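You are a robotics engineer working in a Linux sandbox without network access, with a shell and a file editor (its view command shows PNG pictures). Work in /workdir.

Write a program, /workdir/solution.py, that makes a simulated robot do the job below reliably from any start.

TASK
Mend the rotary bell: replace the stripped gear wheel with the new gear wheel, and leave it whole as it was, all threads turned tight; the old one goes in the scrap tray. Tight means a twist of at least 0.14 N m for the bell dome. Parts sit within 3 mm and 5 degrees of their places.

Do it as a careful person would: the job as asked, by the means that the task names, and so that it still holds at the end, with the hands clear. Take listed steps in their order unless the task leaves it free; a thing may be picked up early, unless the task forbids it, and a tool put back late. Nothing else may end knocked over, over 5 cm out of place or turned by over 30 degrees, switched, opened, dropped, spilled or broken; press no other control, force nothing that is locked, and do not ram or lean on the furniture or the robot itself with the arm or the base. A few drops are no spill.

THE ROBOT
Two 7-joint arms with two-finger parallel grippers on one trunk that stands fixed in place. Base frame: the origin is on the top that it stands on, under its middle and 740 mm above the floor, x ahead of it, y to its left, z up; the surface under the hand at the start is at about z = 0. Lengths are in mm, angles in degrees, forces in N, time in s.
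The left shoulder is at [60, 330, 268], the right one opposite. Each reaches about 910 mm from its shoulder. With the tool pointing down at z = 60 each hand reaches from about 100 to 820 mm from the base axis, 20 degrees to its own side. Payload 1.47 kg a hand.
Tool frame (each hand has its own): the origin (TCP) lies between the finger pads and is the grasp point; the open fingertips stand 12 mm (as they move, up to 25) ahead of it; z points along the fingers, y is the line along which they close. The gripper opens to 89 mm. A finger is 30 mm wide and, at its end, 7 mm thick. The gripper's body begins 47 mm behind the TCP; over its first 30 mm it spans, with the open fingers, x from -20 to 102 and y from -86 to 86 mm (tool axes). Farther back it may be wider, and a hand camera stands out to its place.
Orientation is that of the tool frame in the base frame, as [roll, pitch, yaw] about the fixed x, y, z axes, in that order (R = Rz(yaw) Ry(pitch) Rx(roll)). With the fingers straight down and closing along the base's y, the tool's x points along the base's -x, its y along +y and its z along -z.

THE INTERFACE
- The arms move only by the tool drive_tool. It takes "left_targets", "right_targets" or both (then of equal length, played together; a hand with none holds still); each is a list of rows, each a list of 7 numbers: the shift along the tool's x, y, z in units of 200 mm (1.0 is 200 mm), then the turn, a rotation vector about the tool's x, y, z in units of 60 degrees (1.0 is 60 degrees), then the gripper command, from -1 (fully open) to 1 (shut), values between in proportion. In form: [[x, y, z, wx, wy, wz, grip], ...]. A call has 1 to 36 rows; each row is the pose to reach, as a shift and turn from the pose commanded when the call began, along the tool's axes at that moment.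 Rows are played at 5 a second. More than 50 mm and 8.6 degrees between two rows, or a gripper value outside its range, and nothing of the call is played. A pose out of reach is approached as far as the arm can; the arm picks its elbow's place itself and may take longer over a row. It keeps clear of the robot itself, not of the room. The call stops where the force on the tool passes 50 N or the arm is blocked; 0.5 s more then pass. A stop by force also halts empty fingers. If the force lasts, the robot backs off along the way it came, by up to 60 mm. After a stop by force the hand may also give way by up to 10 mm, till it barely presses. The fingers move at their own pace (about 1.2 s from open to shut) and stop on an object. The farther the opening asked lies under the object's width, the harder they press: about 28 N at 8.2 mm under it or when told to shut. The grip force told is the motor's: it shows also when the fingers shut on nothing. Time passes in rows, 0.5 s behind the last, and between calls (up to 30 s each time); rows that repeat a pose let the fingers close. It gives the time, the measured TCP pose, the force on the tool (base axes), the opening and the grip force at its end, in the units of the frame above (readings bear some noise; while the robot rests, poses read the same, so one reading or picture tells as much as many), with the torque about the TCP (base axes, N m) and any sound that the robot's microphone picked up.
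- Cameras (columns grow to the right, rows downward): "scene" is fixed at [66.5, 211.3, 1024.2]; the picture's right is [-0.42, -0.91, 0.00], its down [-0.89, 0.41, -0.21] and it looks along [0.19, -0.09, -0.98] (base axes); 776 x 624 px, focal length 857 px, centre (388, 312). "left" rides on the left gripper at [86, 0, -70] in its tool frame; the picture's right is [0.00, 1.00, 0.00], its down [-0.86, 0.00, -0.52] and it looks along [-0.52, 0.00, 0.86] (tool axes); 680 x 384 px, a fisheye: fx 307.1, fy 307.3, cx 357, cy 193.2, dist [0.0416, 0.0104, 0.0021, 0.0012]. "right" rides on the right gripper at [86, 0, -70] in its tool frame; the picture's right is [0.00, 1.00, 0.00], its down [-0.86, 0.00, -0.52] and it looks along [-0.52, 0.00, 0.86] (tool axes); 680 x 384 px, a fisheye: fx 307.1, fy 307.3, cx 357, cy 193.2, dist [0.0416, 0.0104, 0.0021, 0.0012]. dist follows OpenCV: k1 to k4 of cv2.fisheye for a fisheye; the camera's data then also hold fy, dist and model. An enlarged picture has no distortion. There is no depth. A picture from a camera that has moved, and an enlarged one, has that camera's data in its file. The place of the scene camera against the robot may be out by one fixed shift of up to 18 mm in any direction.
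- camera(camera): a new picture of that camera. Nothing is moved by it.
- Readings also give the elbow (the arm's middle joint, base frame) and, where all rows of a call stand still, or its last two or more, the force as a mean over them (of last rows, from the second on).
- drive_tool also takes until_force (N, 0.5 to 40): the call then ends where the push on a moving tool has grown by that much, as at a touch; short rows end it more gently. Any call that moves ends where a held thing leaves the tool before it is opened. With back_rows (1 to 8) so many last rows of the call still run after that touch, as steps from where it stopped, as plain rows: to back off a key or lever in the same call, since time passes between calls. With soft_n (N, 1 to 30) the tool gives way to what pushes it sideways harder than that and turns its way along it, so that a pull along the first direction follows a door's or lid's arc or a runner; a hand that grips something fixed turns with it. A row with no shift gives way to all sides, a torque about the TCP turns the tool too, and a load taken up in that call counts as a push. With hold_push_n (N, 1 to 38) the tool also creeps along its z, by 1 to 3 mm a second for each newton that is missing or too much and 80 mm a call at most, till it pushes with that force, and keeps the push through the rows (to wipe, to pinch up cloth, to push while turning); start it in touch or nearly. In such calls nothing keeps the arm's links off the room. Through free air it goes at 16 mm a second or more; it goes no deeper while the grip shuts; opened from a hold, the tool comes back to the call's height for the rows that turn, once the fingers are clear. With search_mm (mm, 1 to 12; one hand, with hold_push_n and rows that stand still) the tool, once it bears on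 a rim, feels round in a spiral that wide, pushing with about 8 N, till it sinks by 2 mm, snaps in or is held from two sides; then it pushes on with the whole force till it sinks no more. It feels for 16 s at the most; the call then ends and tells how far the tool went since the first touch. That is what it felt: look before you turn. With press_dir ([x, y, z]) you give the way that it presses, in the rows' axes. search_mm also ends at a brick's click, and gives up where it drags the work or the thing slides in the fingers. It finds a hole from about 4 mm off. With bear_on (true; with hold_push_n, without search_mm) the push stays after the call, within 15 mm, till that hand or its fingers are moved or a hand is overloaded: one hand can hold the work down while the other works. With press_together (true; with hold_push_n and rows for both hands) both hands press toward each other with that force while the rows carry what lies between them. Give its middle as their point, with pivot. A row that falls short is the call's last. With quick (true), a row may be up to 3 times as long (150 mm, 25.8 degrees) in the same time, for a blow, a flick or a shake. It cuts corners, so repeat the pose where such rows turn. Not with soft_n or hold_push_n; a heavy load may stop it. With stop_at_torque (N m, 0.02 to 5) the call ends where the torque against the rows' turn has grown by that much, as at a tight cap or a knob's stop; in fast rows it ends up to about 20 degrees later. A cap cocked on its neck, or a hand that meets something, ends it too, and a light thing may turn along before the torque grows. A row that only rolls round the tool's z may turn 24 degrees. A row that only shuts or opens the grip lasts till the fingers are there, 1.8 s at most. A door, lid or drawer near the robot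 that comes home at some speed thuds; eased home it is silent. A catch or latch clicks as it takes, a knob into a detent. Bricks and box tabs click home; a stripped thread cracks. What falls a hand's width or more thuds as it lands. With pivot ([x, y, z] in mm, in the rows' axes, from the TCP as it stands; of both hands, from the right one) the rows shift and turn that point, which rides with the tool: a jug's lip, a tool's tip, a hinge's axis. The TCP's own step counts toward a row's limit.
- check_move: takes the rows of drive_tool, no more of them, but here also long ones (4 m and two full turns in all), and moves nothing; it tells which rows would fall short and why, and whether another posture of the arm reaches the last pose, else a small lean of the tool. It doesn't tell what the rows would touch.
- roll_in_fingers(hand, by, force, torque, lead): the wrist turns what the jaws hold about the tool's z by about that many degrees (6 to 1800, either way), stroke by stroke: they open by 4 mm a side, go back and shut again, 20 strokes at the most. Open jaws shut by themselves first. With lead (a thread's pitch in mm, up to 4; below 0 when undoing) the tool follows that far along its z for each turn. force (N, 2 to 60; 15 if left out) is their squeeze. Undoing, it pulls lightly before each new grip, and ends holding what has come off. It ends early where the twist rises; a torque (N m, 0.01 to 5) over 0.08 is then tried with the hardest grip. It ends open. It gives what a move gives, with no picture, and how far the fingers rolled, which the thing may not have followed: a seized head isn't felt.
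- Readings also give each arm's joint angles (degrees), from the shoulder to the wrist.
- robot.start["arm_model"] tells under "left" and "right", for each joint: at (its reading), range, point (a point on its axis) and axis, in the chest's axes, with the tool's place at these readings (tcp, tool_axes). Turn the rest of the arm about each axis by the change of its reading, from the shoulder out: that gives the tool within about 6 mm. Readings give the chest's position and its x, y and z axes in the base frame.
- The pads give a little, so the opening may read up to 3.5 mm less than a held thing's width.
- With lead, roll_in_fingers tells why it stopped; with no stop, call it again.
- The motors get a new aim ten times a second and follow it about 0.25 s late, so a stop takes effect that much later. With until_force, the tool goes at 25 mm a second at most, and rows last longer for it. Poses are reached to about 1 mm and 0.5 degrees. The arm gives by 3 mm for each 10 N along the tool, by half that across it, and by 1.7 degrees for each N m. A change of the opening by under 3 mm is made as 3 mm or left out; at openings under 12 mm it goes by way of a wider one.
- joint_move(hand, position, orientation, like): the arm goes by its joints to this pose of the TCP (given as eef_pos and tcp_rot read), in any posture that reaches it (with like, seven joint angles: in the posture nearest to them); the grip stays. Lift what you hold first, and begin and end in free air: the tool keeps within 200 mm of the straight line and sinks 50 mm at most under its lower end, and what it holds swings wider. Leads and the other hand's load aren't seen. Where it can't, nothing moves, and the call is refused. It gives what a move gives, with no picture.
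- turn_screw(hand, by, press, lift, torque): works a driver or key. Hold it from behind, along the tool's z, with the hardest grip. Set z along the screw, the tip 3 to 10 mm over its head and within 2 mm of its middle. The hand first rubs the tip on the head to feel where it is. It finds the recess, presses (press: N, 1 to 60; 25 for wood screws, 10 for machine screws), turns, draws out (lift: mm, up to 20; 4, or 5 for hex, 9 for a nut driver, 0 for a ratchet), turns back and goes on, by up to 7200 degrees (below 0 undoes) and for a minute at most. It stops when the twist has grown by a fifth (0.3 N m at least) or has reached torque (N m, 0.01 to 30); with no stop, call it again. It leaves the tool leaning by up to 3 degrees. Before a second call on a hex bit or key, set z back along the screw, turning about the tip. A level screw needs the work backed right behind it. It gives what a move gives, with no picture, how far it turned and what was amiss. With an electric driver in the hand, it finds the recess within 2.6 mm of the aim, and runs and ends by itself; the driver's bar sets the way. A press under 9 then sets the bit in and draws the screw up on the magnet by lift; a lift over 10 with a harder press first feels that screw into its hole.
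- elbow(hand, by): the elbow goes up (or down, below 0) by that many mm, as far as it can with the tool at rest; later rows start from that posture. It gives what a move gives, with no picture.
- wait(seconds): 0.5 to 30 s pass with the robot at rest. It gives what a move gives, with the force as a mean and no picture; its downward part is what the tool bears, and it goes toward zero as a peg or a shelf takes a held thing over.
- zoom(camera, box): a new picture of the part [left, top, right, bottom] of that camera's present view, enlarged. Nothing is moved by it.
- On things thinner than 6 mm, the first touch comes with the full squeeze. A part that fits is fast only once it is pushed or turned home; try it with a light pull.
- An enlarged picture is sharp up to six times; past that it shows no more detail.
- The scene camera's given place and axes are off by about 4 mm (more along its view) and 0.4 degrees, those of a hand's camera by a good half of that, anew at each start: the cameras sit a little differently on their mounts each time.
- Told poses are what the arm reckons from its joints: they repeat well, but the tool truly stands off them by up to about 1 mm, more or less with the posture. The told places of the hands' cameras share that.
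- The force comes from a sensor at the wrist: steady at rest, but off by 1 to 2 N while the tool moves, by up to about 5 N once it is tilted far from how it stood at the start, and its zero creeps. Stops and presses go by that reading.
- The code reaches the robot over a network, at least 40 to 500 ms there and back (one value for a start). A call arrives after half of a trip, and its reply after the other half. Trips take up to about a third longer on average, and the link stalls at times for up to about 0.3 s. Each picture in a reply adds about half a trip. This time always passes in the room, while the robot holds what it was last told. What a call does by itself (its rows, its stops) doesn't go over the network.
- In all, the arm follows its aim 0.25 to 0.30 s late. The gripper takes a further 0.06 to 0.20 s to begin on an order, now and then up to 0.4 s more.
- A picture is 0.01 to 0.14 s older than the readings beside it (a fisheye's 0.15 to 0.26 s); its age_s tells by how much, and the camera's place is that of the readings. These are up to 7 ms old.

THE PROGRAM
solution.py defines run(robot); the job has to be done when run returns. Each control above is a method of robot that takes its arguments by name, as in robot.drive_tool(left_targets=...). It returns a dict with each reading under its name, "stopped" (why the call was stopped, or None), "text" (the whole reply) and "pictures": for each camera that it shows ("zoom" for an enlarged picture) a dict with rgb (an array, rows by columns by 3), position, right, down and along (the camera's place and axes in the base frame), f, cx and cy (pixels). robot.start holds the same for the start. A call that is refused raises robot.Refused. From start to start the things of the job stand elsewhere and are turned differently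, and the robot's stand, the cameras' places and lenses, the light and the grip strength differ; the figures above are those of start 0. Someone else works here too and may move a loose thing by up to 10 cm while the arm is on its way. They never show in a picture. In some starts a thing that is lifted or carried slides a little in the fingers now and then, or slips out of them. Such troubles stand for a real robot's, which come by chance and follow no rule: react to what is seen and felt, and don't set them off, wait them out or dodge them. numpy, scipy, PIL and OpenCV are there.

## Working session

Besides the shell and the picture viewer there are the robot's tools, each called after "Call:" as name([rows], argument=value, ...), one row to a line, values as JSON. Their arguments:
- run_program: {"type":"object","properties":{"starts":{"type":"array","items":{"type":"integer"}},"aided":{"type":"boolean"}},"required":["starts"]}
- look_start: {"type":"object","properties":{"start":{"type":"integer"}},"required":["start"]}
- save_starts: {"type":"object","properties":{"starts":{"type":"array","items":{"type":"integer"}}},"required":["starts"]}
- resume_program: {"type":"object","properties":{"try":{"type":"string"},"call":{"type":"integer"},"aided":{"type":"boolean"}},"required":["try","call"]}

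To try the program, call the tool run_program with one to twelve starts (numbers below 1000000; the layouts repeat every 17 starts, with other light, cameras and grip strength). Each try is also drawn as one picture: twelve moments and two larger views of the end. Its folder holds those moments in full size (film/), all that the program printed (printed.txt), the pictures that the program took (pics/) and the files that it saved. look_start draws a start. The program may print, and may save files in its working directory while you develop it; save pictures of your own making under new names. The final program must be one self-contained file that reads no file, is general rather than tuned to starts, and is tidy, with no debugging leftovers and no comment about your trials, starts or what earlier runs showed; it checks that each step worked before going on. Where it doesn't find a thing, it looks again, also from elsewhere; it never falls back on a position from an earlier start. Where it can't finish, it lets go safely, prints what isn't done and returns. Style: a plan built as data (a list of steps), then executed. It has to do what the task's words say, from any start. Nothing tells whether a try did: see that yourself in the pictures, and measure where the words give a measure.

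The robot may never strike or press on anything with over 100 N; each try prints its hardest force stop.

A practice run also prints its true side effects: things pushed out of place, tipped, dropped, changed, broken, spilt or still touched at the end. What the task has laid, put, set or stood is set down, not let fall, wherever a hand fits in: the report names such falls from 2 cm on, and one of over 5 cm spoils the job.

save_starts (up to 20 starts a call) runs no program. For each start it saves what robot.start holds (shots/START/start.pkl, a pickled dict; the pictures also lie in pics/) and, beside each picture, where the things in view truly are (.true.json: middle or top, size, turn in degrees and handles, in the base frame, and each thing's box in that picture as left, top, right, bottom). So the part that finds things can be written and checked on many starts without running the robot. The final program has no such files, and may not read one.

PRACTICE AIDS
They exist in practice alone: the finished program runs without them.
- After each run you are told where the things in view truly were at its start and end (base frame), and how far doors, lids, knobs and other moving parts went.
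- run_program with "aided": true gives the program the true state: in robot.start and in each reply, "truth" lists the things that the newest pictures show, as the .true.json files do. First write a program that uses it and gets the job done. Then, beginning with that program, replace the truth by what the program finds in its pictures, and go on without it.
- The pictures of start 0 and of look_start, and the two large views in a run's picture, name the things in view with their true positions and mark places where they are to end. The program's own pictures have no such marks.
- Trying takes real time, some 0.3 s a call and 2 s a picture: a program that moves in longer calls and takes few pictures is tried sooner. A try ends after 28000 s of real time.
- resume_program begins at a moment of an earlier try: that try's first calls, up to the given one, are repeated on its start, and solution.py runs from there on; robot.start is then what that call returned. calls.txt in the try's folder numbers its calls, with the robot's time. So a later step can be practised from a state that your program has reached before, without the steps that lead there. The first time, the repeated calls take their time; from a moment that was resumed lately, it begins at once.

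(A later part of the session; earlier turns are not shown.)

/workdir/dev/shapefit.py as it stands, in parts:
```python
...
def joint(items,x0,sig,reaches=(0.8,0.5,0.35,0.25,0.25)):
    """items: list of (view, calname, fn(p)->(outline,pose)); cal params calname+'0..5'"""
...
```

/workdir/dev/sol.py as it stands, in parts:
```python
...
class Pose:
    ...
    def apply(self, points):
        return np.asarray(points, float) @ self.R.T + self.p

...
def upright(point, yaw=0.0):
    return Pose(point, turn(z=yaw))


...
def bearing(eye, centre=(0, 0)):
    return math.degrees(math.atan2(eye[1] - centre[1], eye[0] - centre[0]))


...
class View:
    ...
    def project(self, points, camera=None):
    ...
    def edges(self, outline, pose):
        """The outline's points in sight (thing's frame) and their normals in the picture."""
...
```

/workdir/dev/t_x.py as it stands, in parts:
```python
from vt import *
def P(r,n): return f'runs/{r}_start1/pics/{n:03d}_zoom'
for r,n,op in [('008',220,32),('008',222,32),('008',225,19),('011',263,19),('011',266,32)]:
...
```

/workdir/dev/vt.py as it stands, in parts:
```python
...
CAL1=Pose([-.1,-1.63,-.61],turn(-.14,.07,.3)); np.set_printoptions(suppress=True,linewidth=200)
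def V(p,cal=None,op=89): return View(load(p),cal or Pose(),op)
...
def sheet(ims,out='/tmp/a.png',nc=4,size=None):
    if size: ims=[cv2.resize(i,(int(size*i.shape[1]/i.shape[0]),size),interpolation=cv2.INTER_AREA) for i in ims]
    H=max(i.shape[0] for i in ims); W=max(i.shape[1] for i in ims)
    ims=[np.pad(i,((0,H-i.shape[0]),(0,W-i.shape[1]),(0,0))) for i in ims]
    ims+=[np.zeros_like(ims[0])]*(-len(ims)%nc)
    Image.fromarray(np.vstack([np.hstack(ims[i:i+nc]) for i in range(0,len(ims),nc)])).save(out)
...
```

View /tmp/a.png

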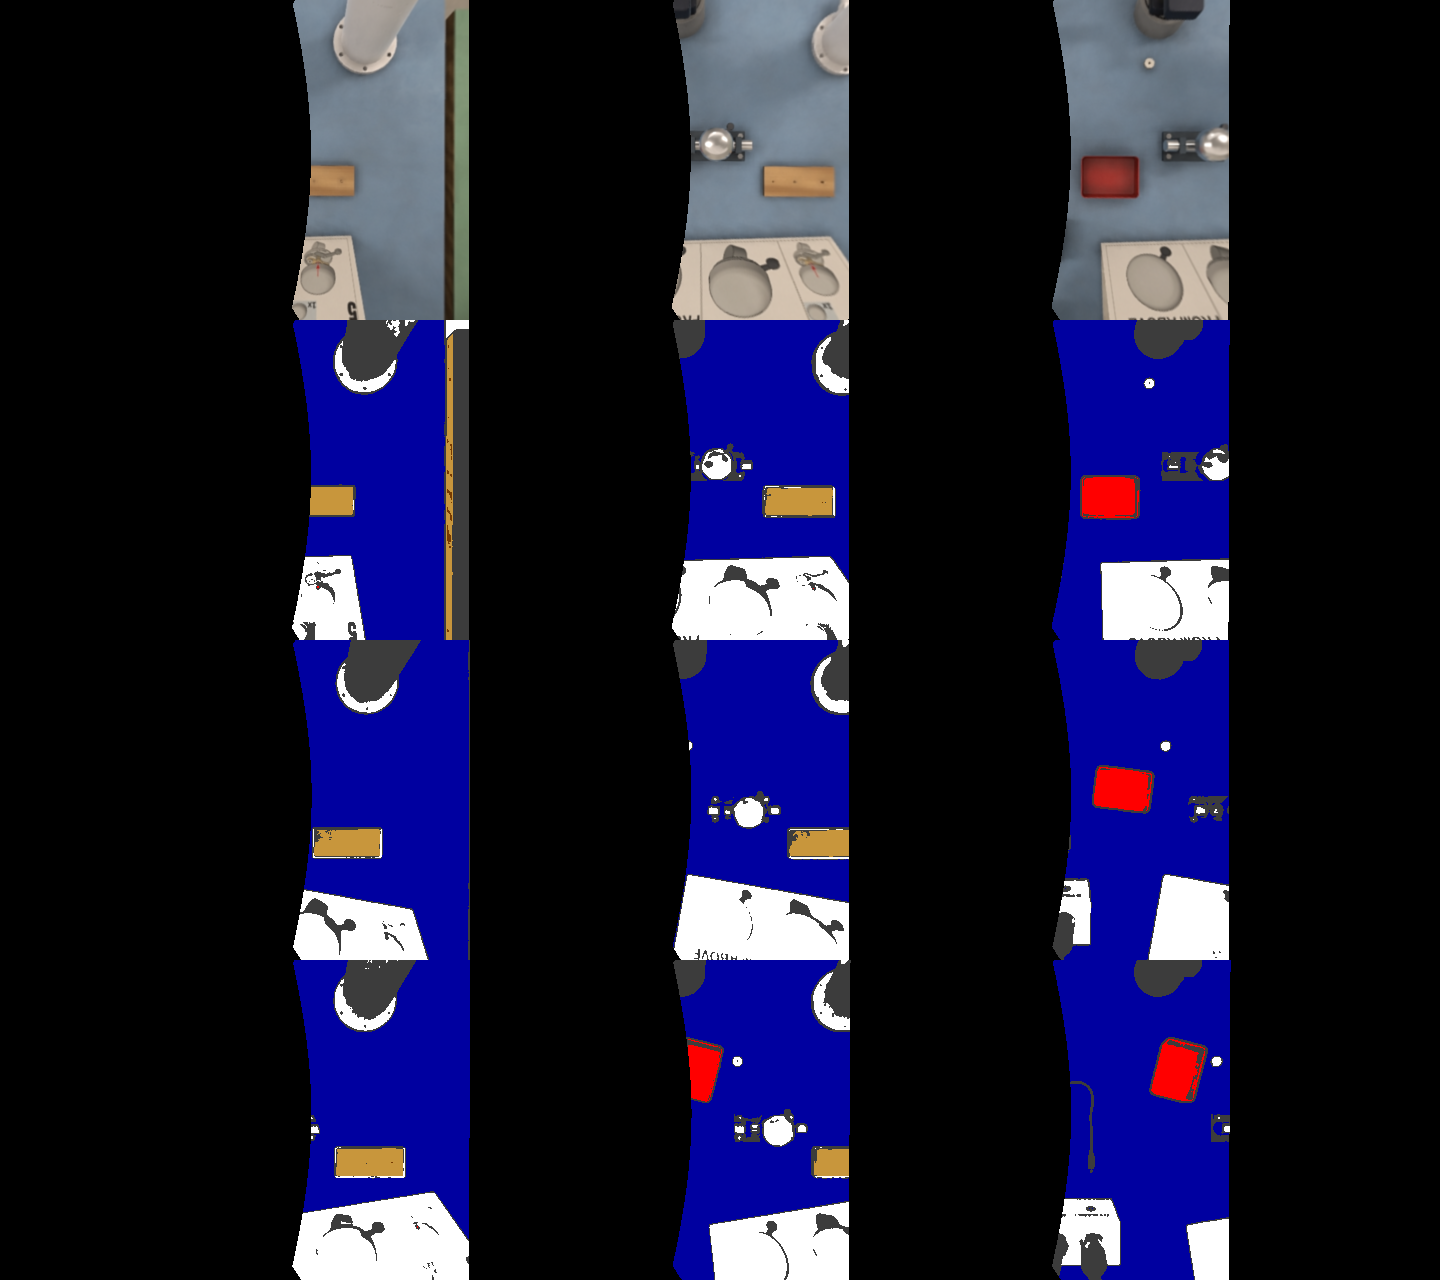

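```bash
cd /workdir; tail -24 dev/old/e12.py; grep -v TRUTH runs/014_start1/printed.txt | cut -c1-150 | head -30; cat > dev/shapefit2.py <<'E'
from shapefit import *
def P(r,n): return f'runs/{r}_start1/pics/{n:03d}_zoom'
x0=dict(ro=27.5,ri=26,rz=58.5,Bx=318.08,By=169.13); sig=dict(Bx=.1,By=.1); c='cal'
for i,val in enumerate([-.1,-1.63,-.61,-.14,.07,.3]): x0[c+str(i)]=val; sig[c+str(i)]=[2.5,2.5,4,.25,.25,.25][i]
items=[]
def add(pic,op,fn): items.append((V(pic,CAL1,op),c,fn))
def washers(e): return np.vstack([arc(r,72,count=n,centre=(0.09,.15+s*17.05)) for s in (-1,1) for r,n in ((5.3,32),(2.14,14))])
for pic,op in [(P('006',n),89) for n in (81,89,97,104)]+[(P('008',147),89),(P('008',149),89),(P('008',197),29),(P('008',220),32),(P('010',251),19),(P('011',287),29),(P('012',336),30)]:
    add(pic,op,lambda p:(lambda e:np.vstack([arc(p['ro'],p['rz'],bearing(e)+180,120,60),arc(p['ri'],p['rz'],count=80),arc(2.07,57.69,count=16,centre=(-10.07,9.23))]),upright([p['Bx'],p['By'],0])))
    if '006' in pic or '14' in pic: add(pic,op,lambda p:(washers,upright([p['Bx'],p['By'],0])))
p,e=joint(items,x0,sig,reaches=(1.2,.8,.6,.4,.3,.25,.25))
print({k:(round(float(v),2),round(float(e[k]),2)) for k,v in p.items()})
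ims={}
for v,_,fn in items:
    o,pose=fn(p); key=tuple(np.round(v.told.p,1))+(v.focal[0],)
    im=ims.setdefault(key,np.clip((v.rgb/255)**0.7*255,0,255).astype(np.uint8).copy())
    pts,n=v.edges(o,pose)
    for a in v.project(pose.apply(pts)): cv2.circle(im,(int(a[0]*16),int(a[1]*16)),20,(0,255,0),-1,cv2.LINE_AA,4)
sheet(list(ims.values())[2:10],nc=4,size=560)
E
python3 dev/shapefit2.py
```

```text
def run(robot):
    L=Arm2(robot,'left')
    B=np.array([318.1,169.4,0.]); Y=down(90)
    L.go(B+[0,0,108],Y,step=3); L.grip(8.8); zoom_at(L,tool_pt(L,[0,0,22]),57); show(robot,('retaining collar',))
    L.go(B+[0,0,103],step=1,until_force=3)
    lean=np.zeros(2)
    for k in range(12):
        F=np.array(L.r['left_wrist_force'])
        L.go(L.cp+[0.15*F[0]+lean[0],0.15*F[1]+lean[1],-1.5],step=0.8,hold=2); 
        F=np.array(L.r['left_wrist_force']); lean+=0.08*F[:2]
        if 'heard' in L.r['text'] or L.r['left_wrist_force'][2]>36: break
    zoom_at(L,tool_pt(L,[0,0,22]),57);show(robot,('retaining collar',))
    L.go(B+[0,0,112],step=3); L.grip(30);L.go(B+[0,0,135],Y); zoom_at(L,B+[0,0,72],57); show(robot); 
go [318.1 169.4 108. ] t=460.6 pos=[317.4, 169.4, 107.6] rot=[179.9, 0.0, -90.2] F=[-0.1, 0.0, 0.2] T=[-0.02, -0.03, 0.0] op=20.4 gf=0.2 j=[24.4, -21.
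grip 8.8 t=462.0 pos=[318.3, 168.9, 107.5] rot=[179.9, 0.0, -90.2] F=[-0.1, 0.0, 0.2] T=[-0.02, -0.02, -0.01] op=8.9 gf=0.0 j=[24.4, -21.1, 8.1, 159.6
zoom [300, 199, 414, 313] (680, 680, 3) 1727.6 339.9 -32.6 [-1.000e-04  5.169e-01 -8.560e-01]
go [318.1 169.4 103. ] t=464.4 pos=[318.1, 169.0, 105.4] rot=[179.9, 0.0, -90.2] F=[-0.2, 0.0, 0.7] T=[-0.04, -0.02, 0.0] op=9.1 gf=0.5 j=[24.4, -20.8
      | stopped in row 5 (left hand): the force on the tool changed by as much as was asked; the commanded pose now lies on the row's line, as far alo
go [318.1 169.4 103.9] t=466.0 pos=[318.3, 168.9, 105.3] rot=[179.9, 0.0, -90.2] F=[-0.1, 0.1, 2.6] T=[-0.02, -0.01, -0.01] op=8.9 gf=0.2 j=[24.3, -20
go [318.  169.4 102.4] t=467.5 pos=[318.8, 168.9, 104.8] rot=[180.0, -0.1, -90.2] F=[-1.4, -0.1, 6.7] T=[-0.01, 0.04, 0.0] op=9.1 gf=1.1 j=[24.4, -20.
go [317.7 169.4 100.9] t=469.1 pos=[318.8, 168.9, 104.6] rot=[179.9, -0.1, -90.2] F=[-2.3, 0.3, 8.9] T=[0.01, 0.07, -0.01] op=9.6 gf=1.8 j=[24.4, -20.
go [317.1 169.5  99.4] t=471.4 pos=[318.5, 168.7, 104.3] rot=[-179.7, -0.2, -90.2] F=[-2.3, -0.5, 11.0] T=[-0.03, 0.07, 0.0] op=10.3 gf=17.7 j=[24.4, 
go [316.2 169.4  97.9] t=473.7 pos=[318.5, 168.5, 104.3] rot=[-179.6, 0.2, -90.2] F=[-1.1, 1.8, 13.1] T=[0.04, 0.02, -0.01] op=10.3 gf=18.0 j=[24.3, -
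go [315.5 169.8  96.4] t=475.4 pos=[318.5, 168.5, 104.2] rot=[-179.5, 0.1, -90.2] F=[-2.0, 1.6, 17.0] T=[0.05, 0.05, 0.0] op=10.3 gf=17.9 j=[24.3, -20
go [314.5 170.3  94.9] t=477.2 pos=[318.3, 168.5, 104.2] rot=[-179.3, 0.1, -90.1] F=[0.0, 2.7, 18.1] T=[0.08, 0.0, 0.0] op=10.3 gf=18.0 j=[24.3, -21.0
go [313.7 171.2  93.4] t=478.9 pos=[318.3, 169.0, 103.1] rot=[-179.3, 0.1, -90.2] F=[-2.9, 1.9, 21.0] T=[0.07, 0.0, 0.0] op=10.3 gf=18.2 j=[24.3, -20.
      | heard: snap
zoom [299, 199, 413, 313] (680, 680, 3) 1727.6 346.0 -32.6 [ 0.0122  0.518  -0.8553]
go [318.1 169.4 112. ] t=481.5 pos=[317.9, 169.4, 104.4] rot=[-179.8, -0.3, -90.2] F=[0.0, 0.2, 0.2] T=[-0.03, -0.02, 0.0] op=9.1 gf=0.0 j=[24.5, -21.
      | stopped in row 5 (left hand): the held thing left the tool; the commanded pose is now the measured one
grip 30 t=482.9 pos=[318.0, 169.3, 104.3] rot=[-179.8, -0.3, -90.2] F=[-0.1, 0.2, 0.1] T=[-0.03, -0.03, -0.01] op=30.0 gf=0.1 j=[24.5, -21.0, 8.0, 160
go [318.1 169.4 135. ] t=483.9 pos=[319.4, 168.9, 134.5] rot=[-179.7, -0.3, -90.2] F=[-0.1, 0.1, 0.0] T=[-0.02, -0.02, -0.01] op=30.0 gf=0.0 j=[24.6, 
zoom [303, 147, 417, 261] (680, 680, 3) 1786.4 321.5 274.4 [ 0.0052  0.5132 -0.8583]
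rms 0.09638815026400889
{'ro': (27.56, 0.03), 'ri': (25.93, 0.01), 'rz': (57.82, 0.03), 'Bx': (318.03, 0.01), 'By': (169.19, 0.01), 'cal0': (-0.67, 0.06), 'cal1': (-1.32, 0.05), 'cal2': (-0.41, 0.06), 'cal3': (-0.04, 0.02), 'cal4': (0.26, 0.02), 'cal5': (0.37, 0.02)}
```

View /tmp/a.png

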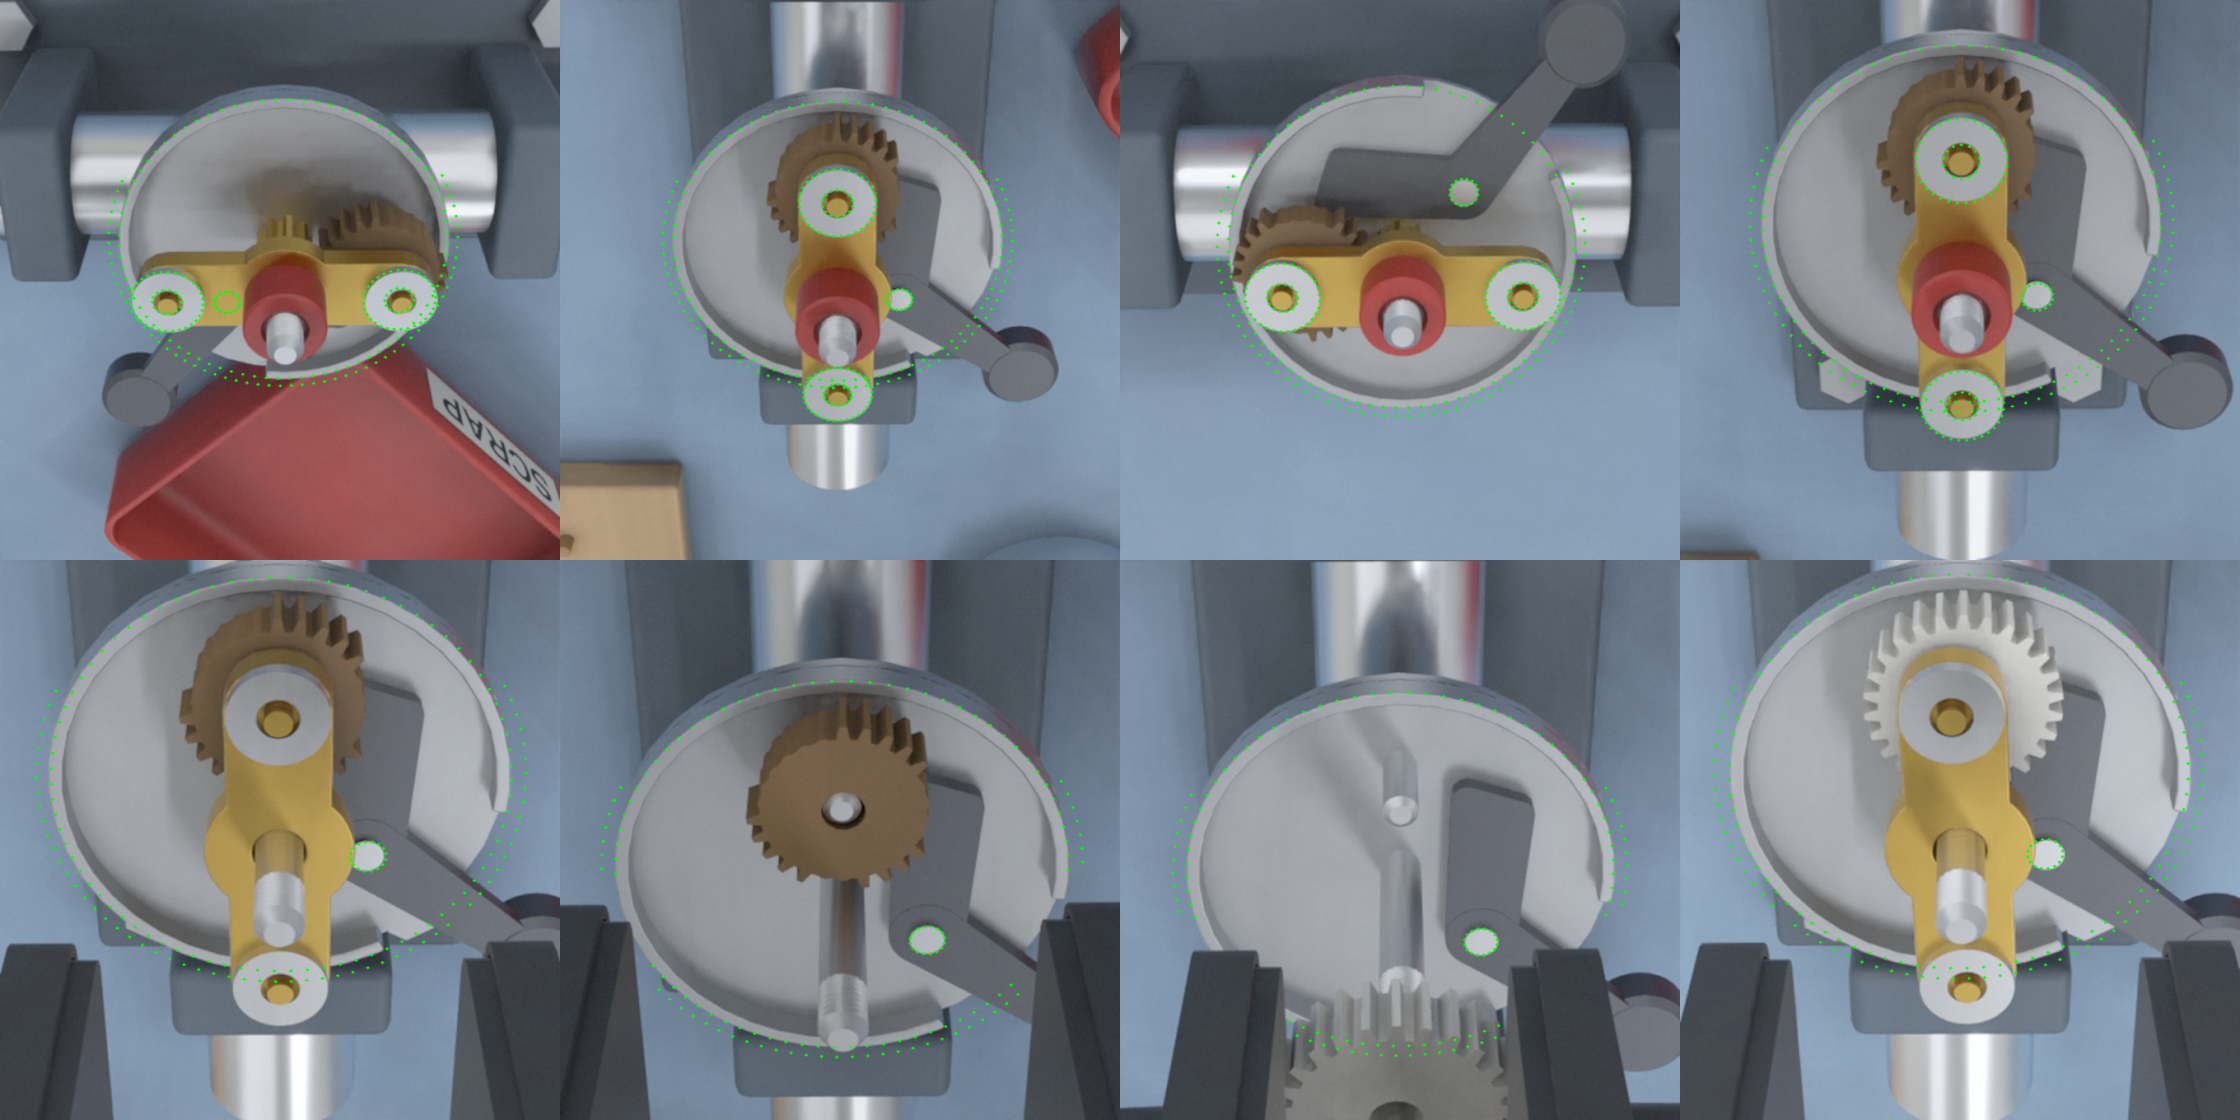

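```bash
cd /workdir; sed -i "s/x0=dict(ro=27.5,ri=26,rz=58.5/x0=dict(ro=25.95,ri=24.5,rz=57.8/; s/arc(p\['ro'\],p\['rz'\],bearing(e)+180,120,60),arc(p\['ri'\],p\['rz'\],count=80)/arc(p['ro'],p['rz'],-24,140,60),arc(p['ri'],p['rz'],-24,140,60)/" dev/shapefit2.py; python3 dev/shapefit2.py
```

```text
rms 0.09936698700973953
{'ro': (25.96, 0.01), 'ri': (24.55, 0.01), 'rz': (57.76, 0.02), 'Bx': (318.05, 0.01), 'By': (169.19, 0.01), 'cal0': (-0.54, 0.06), 'cal1': (-1.45, 0.05), 'cal2': (-0.45, 0.06), 'cal3': (-0.09, 0.02), 'cal4': (0.21, 0.02), 'cal5': (0.38, 0.02)}
```

```bash
cd /workdir; ls; ls dev dev/src; wc -l dev/src/*; cat dev/build.sh; cat dev/dbg.py
```

```text
dev
log.txt
pics
runs
shots
solution.py
start0
dev:
ba.py
build.sh
cals.pkl
dbg.py
geo.py
mont.py
old
shapefit.py
shapefit1.py
shapefit2.py
sol.py
src
t_dome.py
t_gear.py
t_hand.py
t_survey.py
t_x.py
util.py
vt.py
xlib.py

dev/src:
a_geometry.py
b_shapes.py
c_vision.py
d_survey.py
e_arm.py
f_job.py
   93 dev/src/a_geometry.py
  114 dev/src/b_shapes.py
  185 dev/src/c_vision.py
   82 dev/src/d_survey.py
  133 dev/src/e_arm.py
  601 dev/src/f_job.py
 1208 total
#!/bin/bash
# build.sh [extra files...] : concatenates the sources into solution.py
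cd /workdir
cat dev/src/*.py > dev/sol.py
cat dev/sol.py "$@" > solution.py


# ===================== practice logging (not part of the final program)
import sys as _sys, builtins as _b, traceback as _tb
from PIL import Image as _Image
np.set_printoptions(suppress=True, linewidth=200)
_log = open('log.txt', 'w', buffering=1)
_S = dict(n=0, t=0, truth={}, fit=0, shop=None)
def L(*a): _b.print(f"[{_S['n']} t={_S['t']}]", *a, file=_log)
def print(*a): L('PRINT', *a); _b.print(f"[{_S['n']}]", *a)
def _ps(p): return f'{np.round(p.p,2)} yaw {p.yaw:.1f} tilt {p.tilt:.1f}' if p else 'None'
_NAMES = ('bell dome','retaining collar','bell striker','stripped gear wheel','new gear wheel','scrap tray','bell parts board')
class _Robot:
    def __init__(s, r): s._r = r; s.start = r.start; s.Refused = r.Refused
    def __getattr__(s, name):
        f = getattr(s._r, name)
        def call(**kw):
            _S['n'] += 1
            r = f(**kw); _S['t'] = r.get('t', _S['t'])
            who = '>'.join(fr.name for fr in _tb.extract_stack()[-6:-1] if fr.name not in ('follow', 'attempt', 'run', '_attempt', 'transfer'))
            if 'left_eef_pos' in r:
                rows = kw.get('left_targets', [])
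                o = {k: v for k, v in kw.items() if 'targets' not in k}
                ex = [l[:110] for l in r['text'].split('\n') if not l.startswith(('left_', 'right_', 'chest', 't:')) and l.strip()]
                L(who, len(rows), o or '', 'pos', r['left_eef_pos'], 'rot', r['left_tcp_rot'], 'F', r['left_wrist_force'], 'Tz', r['left_ft_torque'][2], 'op', r['left_opening'], r['left_grasp_force'], ex or '')
            elif name == 'check_move': L(who, 'check', r['text'][:90].replace('\n', ' '))
            else: L(who, name)
            for t in r.get('truth', []) if isinstance(r.get('truth', []), list) else []:
                if t['name'] in _NAMES:
                    v = (t['centre'], t['yaw'], t['tilt'])
                    if _S['truth'].get(t['name']) != v: L('      TRUTH', t['name'], *v)
                    _S['truth'][t['name']] = v
            return r
        return call
def _draw(view, outline, fit, tag):
    im = np.clip((view.rgb / 255) ** 0.7 * 255, 0, 255).astype(np.uint8).copy()
    pts, n = view.edges(outline, fit.pose)
    for a in view.project(fit.pose.apply(pts), view.camera @ fit.camera_change):
        if np.abs(a).max() < 1e4: cv2.circle(im, (int(a[0] * 16), int(a[1] * 16)), 20, (0, 255, 0), -1, cv2.LINE_AA, 4)
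    cv2.putText(im, f'{tag} {fit.score:.2f}', (5, 26), 0, 0.9, (255, 255, 0), 2)
    _S['fit'] += 1
    _Image.fromarray(im).save(f"fit_{_S['n']:03d}_{_S['fit']:03d}.jpg", quality=80)
_match = match
def match(view, outline, *a, **k):
    f = _match(view, outline, *a, **k); who = _tb.extract_stack()[-2].name
    L('   FIT', who, outline.__name__, _ps(f.pose), f'score {f.score:.2f}'); _draw(view, outline, f, f"{_S['n']} {who}")
    return f
_sih = Workshop.sight_in_hand
def _sih2(s):
    a = s.grasp; _sih(s); g = s.grasp
    L('   GRASP', s.held.name, np.round(a.p, 2), '->', np.round(g.p, 2), 'lean', np.round(np.degrees(g.R[:2, 2]), 1))
Workshop.sight_in_hand = _sih2
_attempt = attempt
def attempt(shop, words, *a):
    L('=====', words); _S['shop'] = shop
    ok = _attempt(shop, words, *a)
    L('   STATE cal', np.round(shop.correction.p, 2), np.round(turn_vector(shop.correction.R), 2), 'bell', _ps(shop.bell), 'board', _ps(shop.board), 'tray', _ps(shop.tray))
    return ok
_run = run
def run(robot):
    try: _run(_Robot(robot))
    except Exception: L(_tb.format_exc()); raise
    _b.print('calls', _S['n'], 't', _S['t'])
```

```bash
cd /workdir; cat dev/src/a_geometry.py dev/src/b_shapes.py dev/src/c_vision.py
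```

```text
"""Mend the rotary bell: swap its stripped gear wheel for the new one.

The left arm does the whole job and finds everything with its hand camera.
Lengths are in mm, angles in degrees, forces in N and twists in N m.
"""
import math
from dataclasses import dataclass
from typing import Callable

import cv2
import numpy as np
from scipy.ndimage import map_coordinates
from scipy.spatial.transform import Rotation


# ------------------------------------------------------------------ geometry

def turn(x=0.0, y=0.0, z=0.0):
    """The rotation matrix of a rotation vector."""
    return Rotation.from_rotvec([x, y, z], degrees=True).as_matrix()


def turn_vector(matrix):
    return Rotation.from_matrix(matrix).as_rotvec(degrees=True)


def wrap(angle, period=360.0):
    """The same angle, as near to zero as the period allows."""
    return (angle + period / 2) % period - period / 2


def heading(angle):
    """The level unit vector at this yaw."""
    return np.array([math.cos(math.radians(angle)), math.sin(math.radians(angle)), 0.0])


def distance(a, b):
    """The level distance between two points."""
    return math.hypot(a[0] - b[0], a[1] - b[1])


class Pose:
    """A rigid frame: origin p and axes R."""

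    def __init__(self, p=(0, 0, 0), R=None):
        self.p = np.array(p, float)
        self.R = np.eye(3) if R is None else np.array(R, float)

    def __matmul__(self, other):
        return Pose(self.apply(other.p), self.R @ other.R)

    def apply(self, points):
        return np.asarray(points, float) @ self.R.T + self.p

    def inverse(self):
        return Pose(-self.R.T @ self.p, self.R.T)

    def shifted(self, shift):
        return Pose(self.p + shift, self.R)

    def raised(self, rise):
        return self.shifted([0, 0, rise])

    def at_height(self, z):
        return self.raised(z - self.p[2])

    def spun(self, angle):
        return Pose(self.p, turn(z=angle) @ self.R)

    @property
    def yaw(self):
        return math.degrees(math.atan2(self.R[1, 0], self.R[0, 0]))

    @property
    def tilt(self):
        return math.degrees(math.acos(min(1.0, self.R[2, 2])))


def upright(point, yaw=0.0):
    return Pose(point, turn(z=yaw))


def hand_pose(point, yaw):
    """The tool pointing straight down; its camera stands out opposite to heading(yaw)."""
    return Pose(point, turn(z=yaw) @ np.diag([-1.0, 1.0, -1.0]))


def fingertip_lead(opening):
    """How far the fingertips stand ahead of the TCP at this opening."""
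    return float(np.interp(opening, [0, 12, 20, 30, 40, 58, 70, 89],
                           [24.6, 25.3, 25.6, 25.1, 24.4, 21.7, 18.8, 12.3]))


# -------------------------------------------------------------------- shapes
# An outline gives the edges of a thing that an eye sees, as rows of
# [point, tangent] in the thing's own frame (origin in the middle of its foot).

def arc(radius, z, facing=0.0, span=180.0, count=32, centre=(0, 0)):
    angles = np.radians(facing + span * ((2 * np.arange(count) + 1) / count - 1))
    cos, sin, zero = np.cos(angles), np.sin(angles), np.zeros(count)
    return np.stack([centre[0] + radius * cos, centre[1] + radius * sin, zero + z,
                     -sin, cos, zero], axis=1)


def line(start, end, count):
    start, end = np.array(start, float), np.array(end, float)
    points = start + np.outer((np.arange(count) + 0.5) / count, end - start)
    return np.hstack([points, np.tile((end - start) / np.linalg.norm(end - start), (count, 1))])


def bearing(eye, centre=(0, 0)):
    return math.degrees(math.atan2(eye[1] - centre[1], eye[0] - centre[0]))


def flanks(radius, low, high, eye, count=4, centre=(0, 0)):
    """The two contour lines of an upright cylinder."""
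    side = math.degrees(math.acos(min(1.0, radius / max(distance(eye, centre), 1e-6))))
    feet = [np.array([*centre, 0]) + radius * heading(bearing(eye, centre) + s) for s in (side, -side)]
    return np.vstack([line(foot + [0, 0, low], foot + [0, 0, high], count) for foot in feet])


def dome_outline(eye):
    """The near rim of the skirt and the contour of the half ellipsoid above it."""
    radii, middle = np.array([28.93, 28.93, 18.0]), np.array([0, 0, 10.2])
    ray = (eye - middle) / radii
    reach = np.linalg.norm(ray)
    across = heading(bearing(eye) + 90)
    up = np.cross(ray / reach, across)
    angles = np.radians(np.linspace(-8, 188, 90))[:, None]
    rim = np.cos(angles) * across + np.sin(angles) * up
    points = middle + radii * (ray / reach ** 2 + math.sqrt(1 - 1 / reach ** 2) * rim)
    tangents = radii * (np.cos(angles) * up - np.sin(angles) * across) / radii[0]
    return np.vstack([np.hstack([points, tangents]), arc(radii[0], 0, bearing(eye), 68, 64)])


def collar_outline(eye):
    near = bearing(eye)
    return np.vstack([arc(6.0, 7.57, near + 180, 80, 28), arc(6.0, 0.2, near, 70, 26),
                      arc(3.42, 8.0, near, 110, 22), flanks(6.0, 0.8, 7.4, eye)])


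def striker_outline(eye):
    """Its bar lies along x, with a washer at each end."""
    edges = [arc(3.0, 15.3, bearing(eye), 80, 10)]
    for side in (-1, 1):
        centre = (17.05 * side, 0)
        edges += [arc(5.3, 17.0, centre=centre), arc(2.14, 17.0, count=14, centre=centre),
                  arc(7.95, 15.3, 90 * side, 42, 10)]
    return np.vstack(edges)


TOOTH_PITCH = 360 / 26


def gear_teeth(z):
    edges = []
    for angle in np.arange(26) * TOOTH_PITCH:
        out, across, level = heading(angle), heading(angle + 90), np.array([0, 0, z])
        edges += [arc(10.37, z, angle, count=1), arc(8.89, z, angle + TOOTH_PITCH / 2, count=1)]
        edges += [line(level + 9.0 * out + 0.71 * side * across, level + 10.0 * out + 0.47 * side * across, 1)
                  for side in (-1, 1)]
    return np.vstack(edges)


GEAR_TOP = np.vstack([gear_teeth(11.0), arc(2.27, 11.0, count=24)])
GEAR_UNDERSIDE = gear_teeth(5.1)


def gear_outline(eye):
    """The toothed wheel; the small pinion that it stands on is hidden under it."""
    facing = GEAR_UNDERSIDE[:, :3] @ heading(bearing(eye)) > 7.5
    return np.vstack([GEAR_TOP, GEAR_UNDERSIDE[facing]])


def peg_outline(eye, height, centre=(0, 0)):
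    return np.vstack([arc(1.52, height, count=16, centre=centre), arc(2.2, 0, bearing(eye, centre), 70, 8, centre),
                      flanks(2.2, 0.3, height - 0.8, eye, round(height), centre)])


BOARD_TOP = 10.0
PEGS = {"low peg": (-51.3, 3.2), "middle peg": (-9.7, 5.2), "tall peg": (44.6, 10.2)}


def board_outline(eye):
    """The top face, with its length along x, and the pegs on it (place along x, height)."""
    edges = []
    for side in (-1, 1):
        edges += [line([-66, 29.8 * side, BOARD_TOP], [66, 29.8 * side, BOARD_TOP], 40),
                  line([69.9 * side, -26, BOARD_TOP], [69.9 * side, 26, BOARD_TOP], 24)]
    for along, height in PEGS.values():
        edges.append(peg_outline(eye, height, (along, 0)) + [0, 0, BOARD_TOP, 0, 0, 0])
    return np.vstack(edges)


POST_TOP = 84.8


def base_outline(eye):
    """The opened bell, with x toward the gear's pin: rim, lever rivet and tip of the post."""
    return np.vstack([arc(25.96, 57.76, 66, 140, 60), arc(24.55, 57.76, 66, 140, 40),
                      arc(2.07, 57.7, count=30, centre=(-9.2, -10.05)), arc(1.54, POST_TOP, count=16)])


def base_and_collar_outline(eye):
    return np.vstack([base_outline(eye), collar_outline(eye - [0, 0, 71]) + [0, 0, 71, 0, 0, 0]])


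# -------------------------------------------------------------------- vision

CAMERA_MOUNT = Pose([85.8, 0, -70.7], turn(y=-31.13) @ turn(z=90))


class View:
    """A picture of the hand camera and the pose it was taken from."""

    def __init__(self, picture, correction, opening):
        axes = np.array([picture["right"], picture["down"], picture["along"]], float).T
        self.told = Pose(picture["position"], Rotation.from_matrix(axes).as_matrix())
        self.tool = self.told @ CAMERA_MOUNT.inverse()
        self.camera = self.told @ correction
        self.opening = opening
        self.focal = np.array([picture["f"], picture.get("fy", picture["f"])], float)
        self.centre = np.array([picture["cx"], picture["cy"]], float) - 0.5
        self.distortion = picture["dist"] if picture.get("model") == "fisheye" else None
        self.rgb = np.asarray(picture["rgb"], np.float32)
        smooth = cv2.GaussianBlur(np.log(self.rgb + 20), (0, 0), 1.5)
        dv, du = np.gradient(smooth, axis=(0, 1))
        self.tensor = np.stack([(du * du).sum(2), 2 * (du * dv).sum(2), (dv * dv).sum(2)], axis=-1)
        self.grain = max(float(np.median(np.sqrt(self.tensor[..., 0] + self.tensor[..., 2]))), 1e-3)

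    def project(self, points, camera=None):
        camera = camera or self.camera
        local = (points - camera.p) @ camera.R
        plane = local[..., :2] / np.maximum(local[..., 2:], 1e-3)
        if self.distortion is not None:
            radius = np.linalg.norm(plane, axis=-1, keepdims=True) + 1e-9
            angle = np.arctan(radius)
            plane = plane * angle * np.polyval([*self.distortion[::-1], 1], angle ** 2) / radius
        return plane * self.focal + self.centre

    def scale(self, point):
        """Pixels to the millimetre at this point."""
        return self.focal[0] / np.linalg.norm(point - self.camera.p)

    def sees(self, points):
        """Which points lie in the picture and are not behind a finger."""
        pixels = self.project(points)
        inside = ((pixels > 4) & (pixels < np.array(self.rgb.shape[1::-1]) - 5)).all(axis=-1)
        x, y, z = np.moveaxis(self.tool.inverse().apply(points) - CAMERA_MOUNT.p, -1, 0)
        enters = (CAMERA_MOUNT.p[0] - 16) / np.maximum(-x, 1e-3)
        leaves = np.minimum((fingertip_lead(self.opening) + 1.5 - CAMERA_MOUNT.p[2]) / np.maximum(z, 1e-3), 1)
        return inside & ((enters > leaves) | (np.abs(y) * leaves < self.opening / 2 - 0.2))

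    def edges(self, outline, pose):
        """The outline's points in sight (thing's frame) and their normals in the picture."""
        edges = outline(pose.inverse().apply(self.camera.p))
        edges = edges[self.sees(pose.apply(edges[:, :3]))]
        along = (self.project(pose.apply(edges[:, :3] + 0.1 * edges[:, 3:]))
                 - self.project(pose.apply(edges[:, :3])))
        along /= np.linalg.norm(along, axis=1, keepdims=True) + 1e-9
        return edges[:, :3], along[:, ::-1] * [1, -1]

    def evidence(self, tensor, nu, nv):
        """The contrast across this normal, and from 0 to 1 how much it looks like such an edge."""
        uu, uv, vv = np.moveaxis(tensor, -1, 0)
        across = np.sqrt(np.maximum(uu * nu * nu + uv * nu * nv + vv * nv * nv, 0))
        along = np.sqrt(np.maximum(uu * nv * nv - uv * nu * nv + vv * nu * nu, 0))
        excess = np.maximum(across - 1.5 * along, 0)
        return across, excess / (excess + 1.5 * self.grain)

    def nearest_edges(self, pixels, normals, reach):
        """For each pixel, the offset along its normal to the likeliest edge, and that edge's weight."""
        offsets = np.arange(-math.ceil(reach) - 1, math.ceil(reach) + 1.5)
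        samples = pixels[:, None] + offsets[None, :, None] * normals[:, None]
        tensor = np.stack([map_coordinates(self.tensor[..., k], [samples[..., 1], samples[..., 0]],
                                           order=1, mode="nearest") for k in range(3)], axis=-1)
        across, weight = self.evidence(tensor, normals[:, :1], normals[:, 1:])
        before, here, after = across[:, :-2], across[:, 1:-1], across[:, 2:]
        weight = weight[:, 1:-1] * ((here >= before) & (here > after))
        offset = offsets[1:-1] + 0.5 * (before - after) / np.minimum(before - 2 * here + after, -1e-9)
        best = np.arange(len(pixels)), np.argmax(weight / (1 + np.minimum(offset / reach, 9) ** 2), axis=1)
        return np.clip(offset[best], -reach - 1, reach + 1), weight[best]


@dataclass
class Fit:
    pose: Pose
    score: float
    camera_change: Pose


def grid(*spans, step):
    """All shifts within these half-widths along x, y and z."""
    axes = [np.arange(-round(span / step), round(span / step) + 1) * step for span in spans]
    return np.stack(np.meshgrid(*axes), axis=-1).reshape(-1, 3)


def scan(view, outline, poses, shifts, step):
    """For each pose, how well its outline lies on edges at the best shift, and the pose so shifted."""
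    blur = max(1.0, 0.5 * step * view.scale(poses[0].p))
    directions = np.radians(np.arange(12) * 15.0)
    maps = np.stack([cv2.GaussianBlur(view.evidence(view.tensor, math.cos(a), math.sin(a))[1], (0, 0), blur)
                     for a in directions])
    maps[:, [0, -1], :] = maps[:, :, [0, -1]] = 0
    limit = np.array(maps.shape[:0:-1]) - 1
    found = []
    for pose in poses:
        points, normals = view.edges(outline, pose)
        if len(points) < 12:
            found.append((0.0, pose))
            continue
        bins = np.round(np.degrees(np.arctan2(normals[:, 1], normals[:, 0])) / 15).astype(int) % 12
        pixels = np.clip(np.round(view.project(pose.apply(points) + shifts[:, None])), 0, limit).astype(int)
        scores = maps[bins, pixels[..., 1], pixels[..., 0]].mean(axis=1)
        found.append((scores.max(), pose.shifted(shifts[scores.argmax()])))
    return found


def match(view, outline, poses, spans, spread, step=0.5, axes=np.eye(3), expected=None):
    """The best fit of an outline within these spans of any of the poses."""
    found = sorted(scan(view, outline, poses, grid(*spans, step=step) @ axes.T, step), key=lambda item: -item[0])
    fits = [refine([view], outline, pose, spread, axes, expected=expected) for _, pose in found[:4]]
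    return max(fits, key=lambda fit: fit.score)


def refine(views, outline, pose, spread, axes=np.eye(3), expected=None,
           camera_spread=(0,) * 6, camera_shift=(0, 0, 0), reaches=(0.8, 0.5, 0.35, 0.25, 0.25)):
    """Pulls an outline onto the edges in the views.

    spread tells how far the pose may lie from the expected one in shift and
    turn along the axes; camera_spread does so for the camera on its mount.
    """
    spread = np.array([*spread, *camera_spread], float)
    free = np.flatnonzero(spread)
    origin = expected or pose
    state = np.array([*(axes.T @ (pose.p - origin.p)), *(axes.T @ turn_vector(pose.R @ origin.R.T)),
                      *camera_shift, 0, 0, 0])

    def unpack(x):
        return (Pose(origin.p + axes @ x[:3], turn(*(axes @ x[3:6])) @ origin.R),
                Pose(x[6:9], turn(*x[9:])))

    def misfit(x):
        moved, change = unpack(x)
        return np.concatenate([
            ((view.project(moved.apply(points), view.camera @ change) - targets) * normals).sum(axis=1) / scale
            for view, scale, points, normals, targets in matches])

    for reach in reaches:
        pose, change = unpack(state)
        matches, weights = [], []
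        for view in views:
            points, normals = view.edges(outline, pose)
            pixels, scale = view.project(pose.apply(points), view.camera @ change), view.scale(pose.p)
            offsets, weight = view.nearest_edges(pixels, normals, max(reach * scale, 2.0))
            matches.append((view, scale, points, normals, pixels + offsets[:, None] * normals))
            weights.append(weight)
        weights = np.concatenate(weights)
        if len(weights) < 12:
            return Fit(pose, 0.0, change)
        errors = misfit(state)
        slopes = np.stack([(misfit(state + 0.01 * np.eye(12)[k]) - errors) / 0.01 for k in free], axis=1)
        for _ in range(4):
            trust = 6000 * len(views) / len(weights) * weights / (1 + (3 * errors / reach) ** 2)
            step = -np.linalg.solve((slopes.T * trust) @ slopes + np.diag(spread[free] ** -2),
                                    slopes.T @ (trust * errors) + state[free] * spread[free] ** -2)
            state[free] += step
            errors = errors + slopes @ step
    tolerance = max(0.15, 1.2 / views[0].scale(pose.p))
    pose, change = unpack(state)
    return Fit(pose, float(np.mean(weights * np.exp(-0.5 * (errors / tolerance) ** 2))), change)


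def calibrate(views, outline, guess):
    """Finds a round thing and the camera's unknown place on its mount from views at several yaws."""
    depths = np.arange(-12, 12.1, 1.5)
    scans = []
    for view in views:
        ray = (guess.p - view.camera.p) / (guess.p - view.camera.p)[2]
        scans.append(scan(view, outline, [guess.shifted(ray * depth) for depth in depths],
                          grid(12, 12, 0, step=0.6), 0.6))
    fits = []
    for index in np.argsort([-sum(score for score, _ in level) for level in zip(*scans)])[:4]:
        slopes = np.vstack([np.hstack([np.eye(3)[:, :2], -view.camera.R]) for view in views])
        seen = np.concatenate([found[index][1].p - guess.p for found in scans])
        answer = np.linalg.lstsq(slopes, seen, rcond=None)[0]
        fits.append(refine(views, outline, guess.shifted([*answer[:2], 0]), (9, 9, 0, 0, 0, 0),
                           camera_spread=(2.5, 2.5, 4, 0.05, 0.05, 0.05), camera_shift=answer[2:],
                           reaches=(1.5, 1.0, 0.6, 0.4, 0.3)))
    return max(fits, key=lambda fit: fit.score)
```

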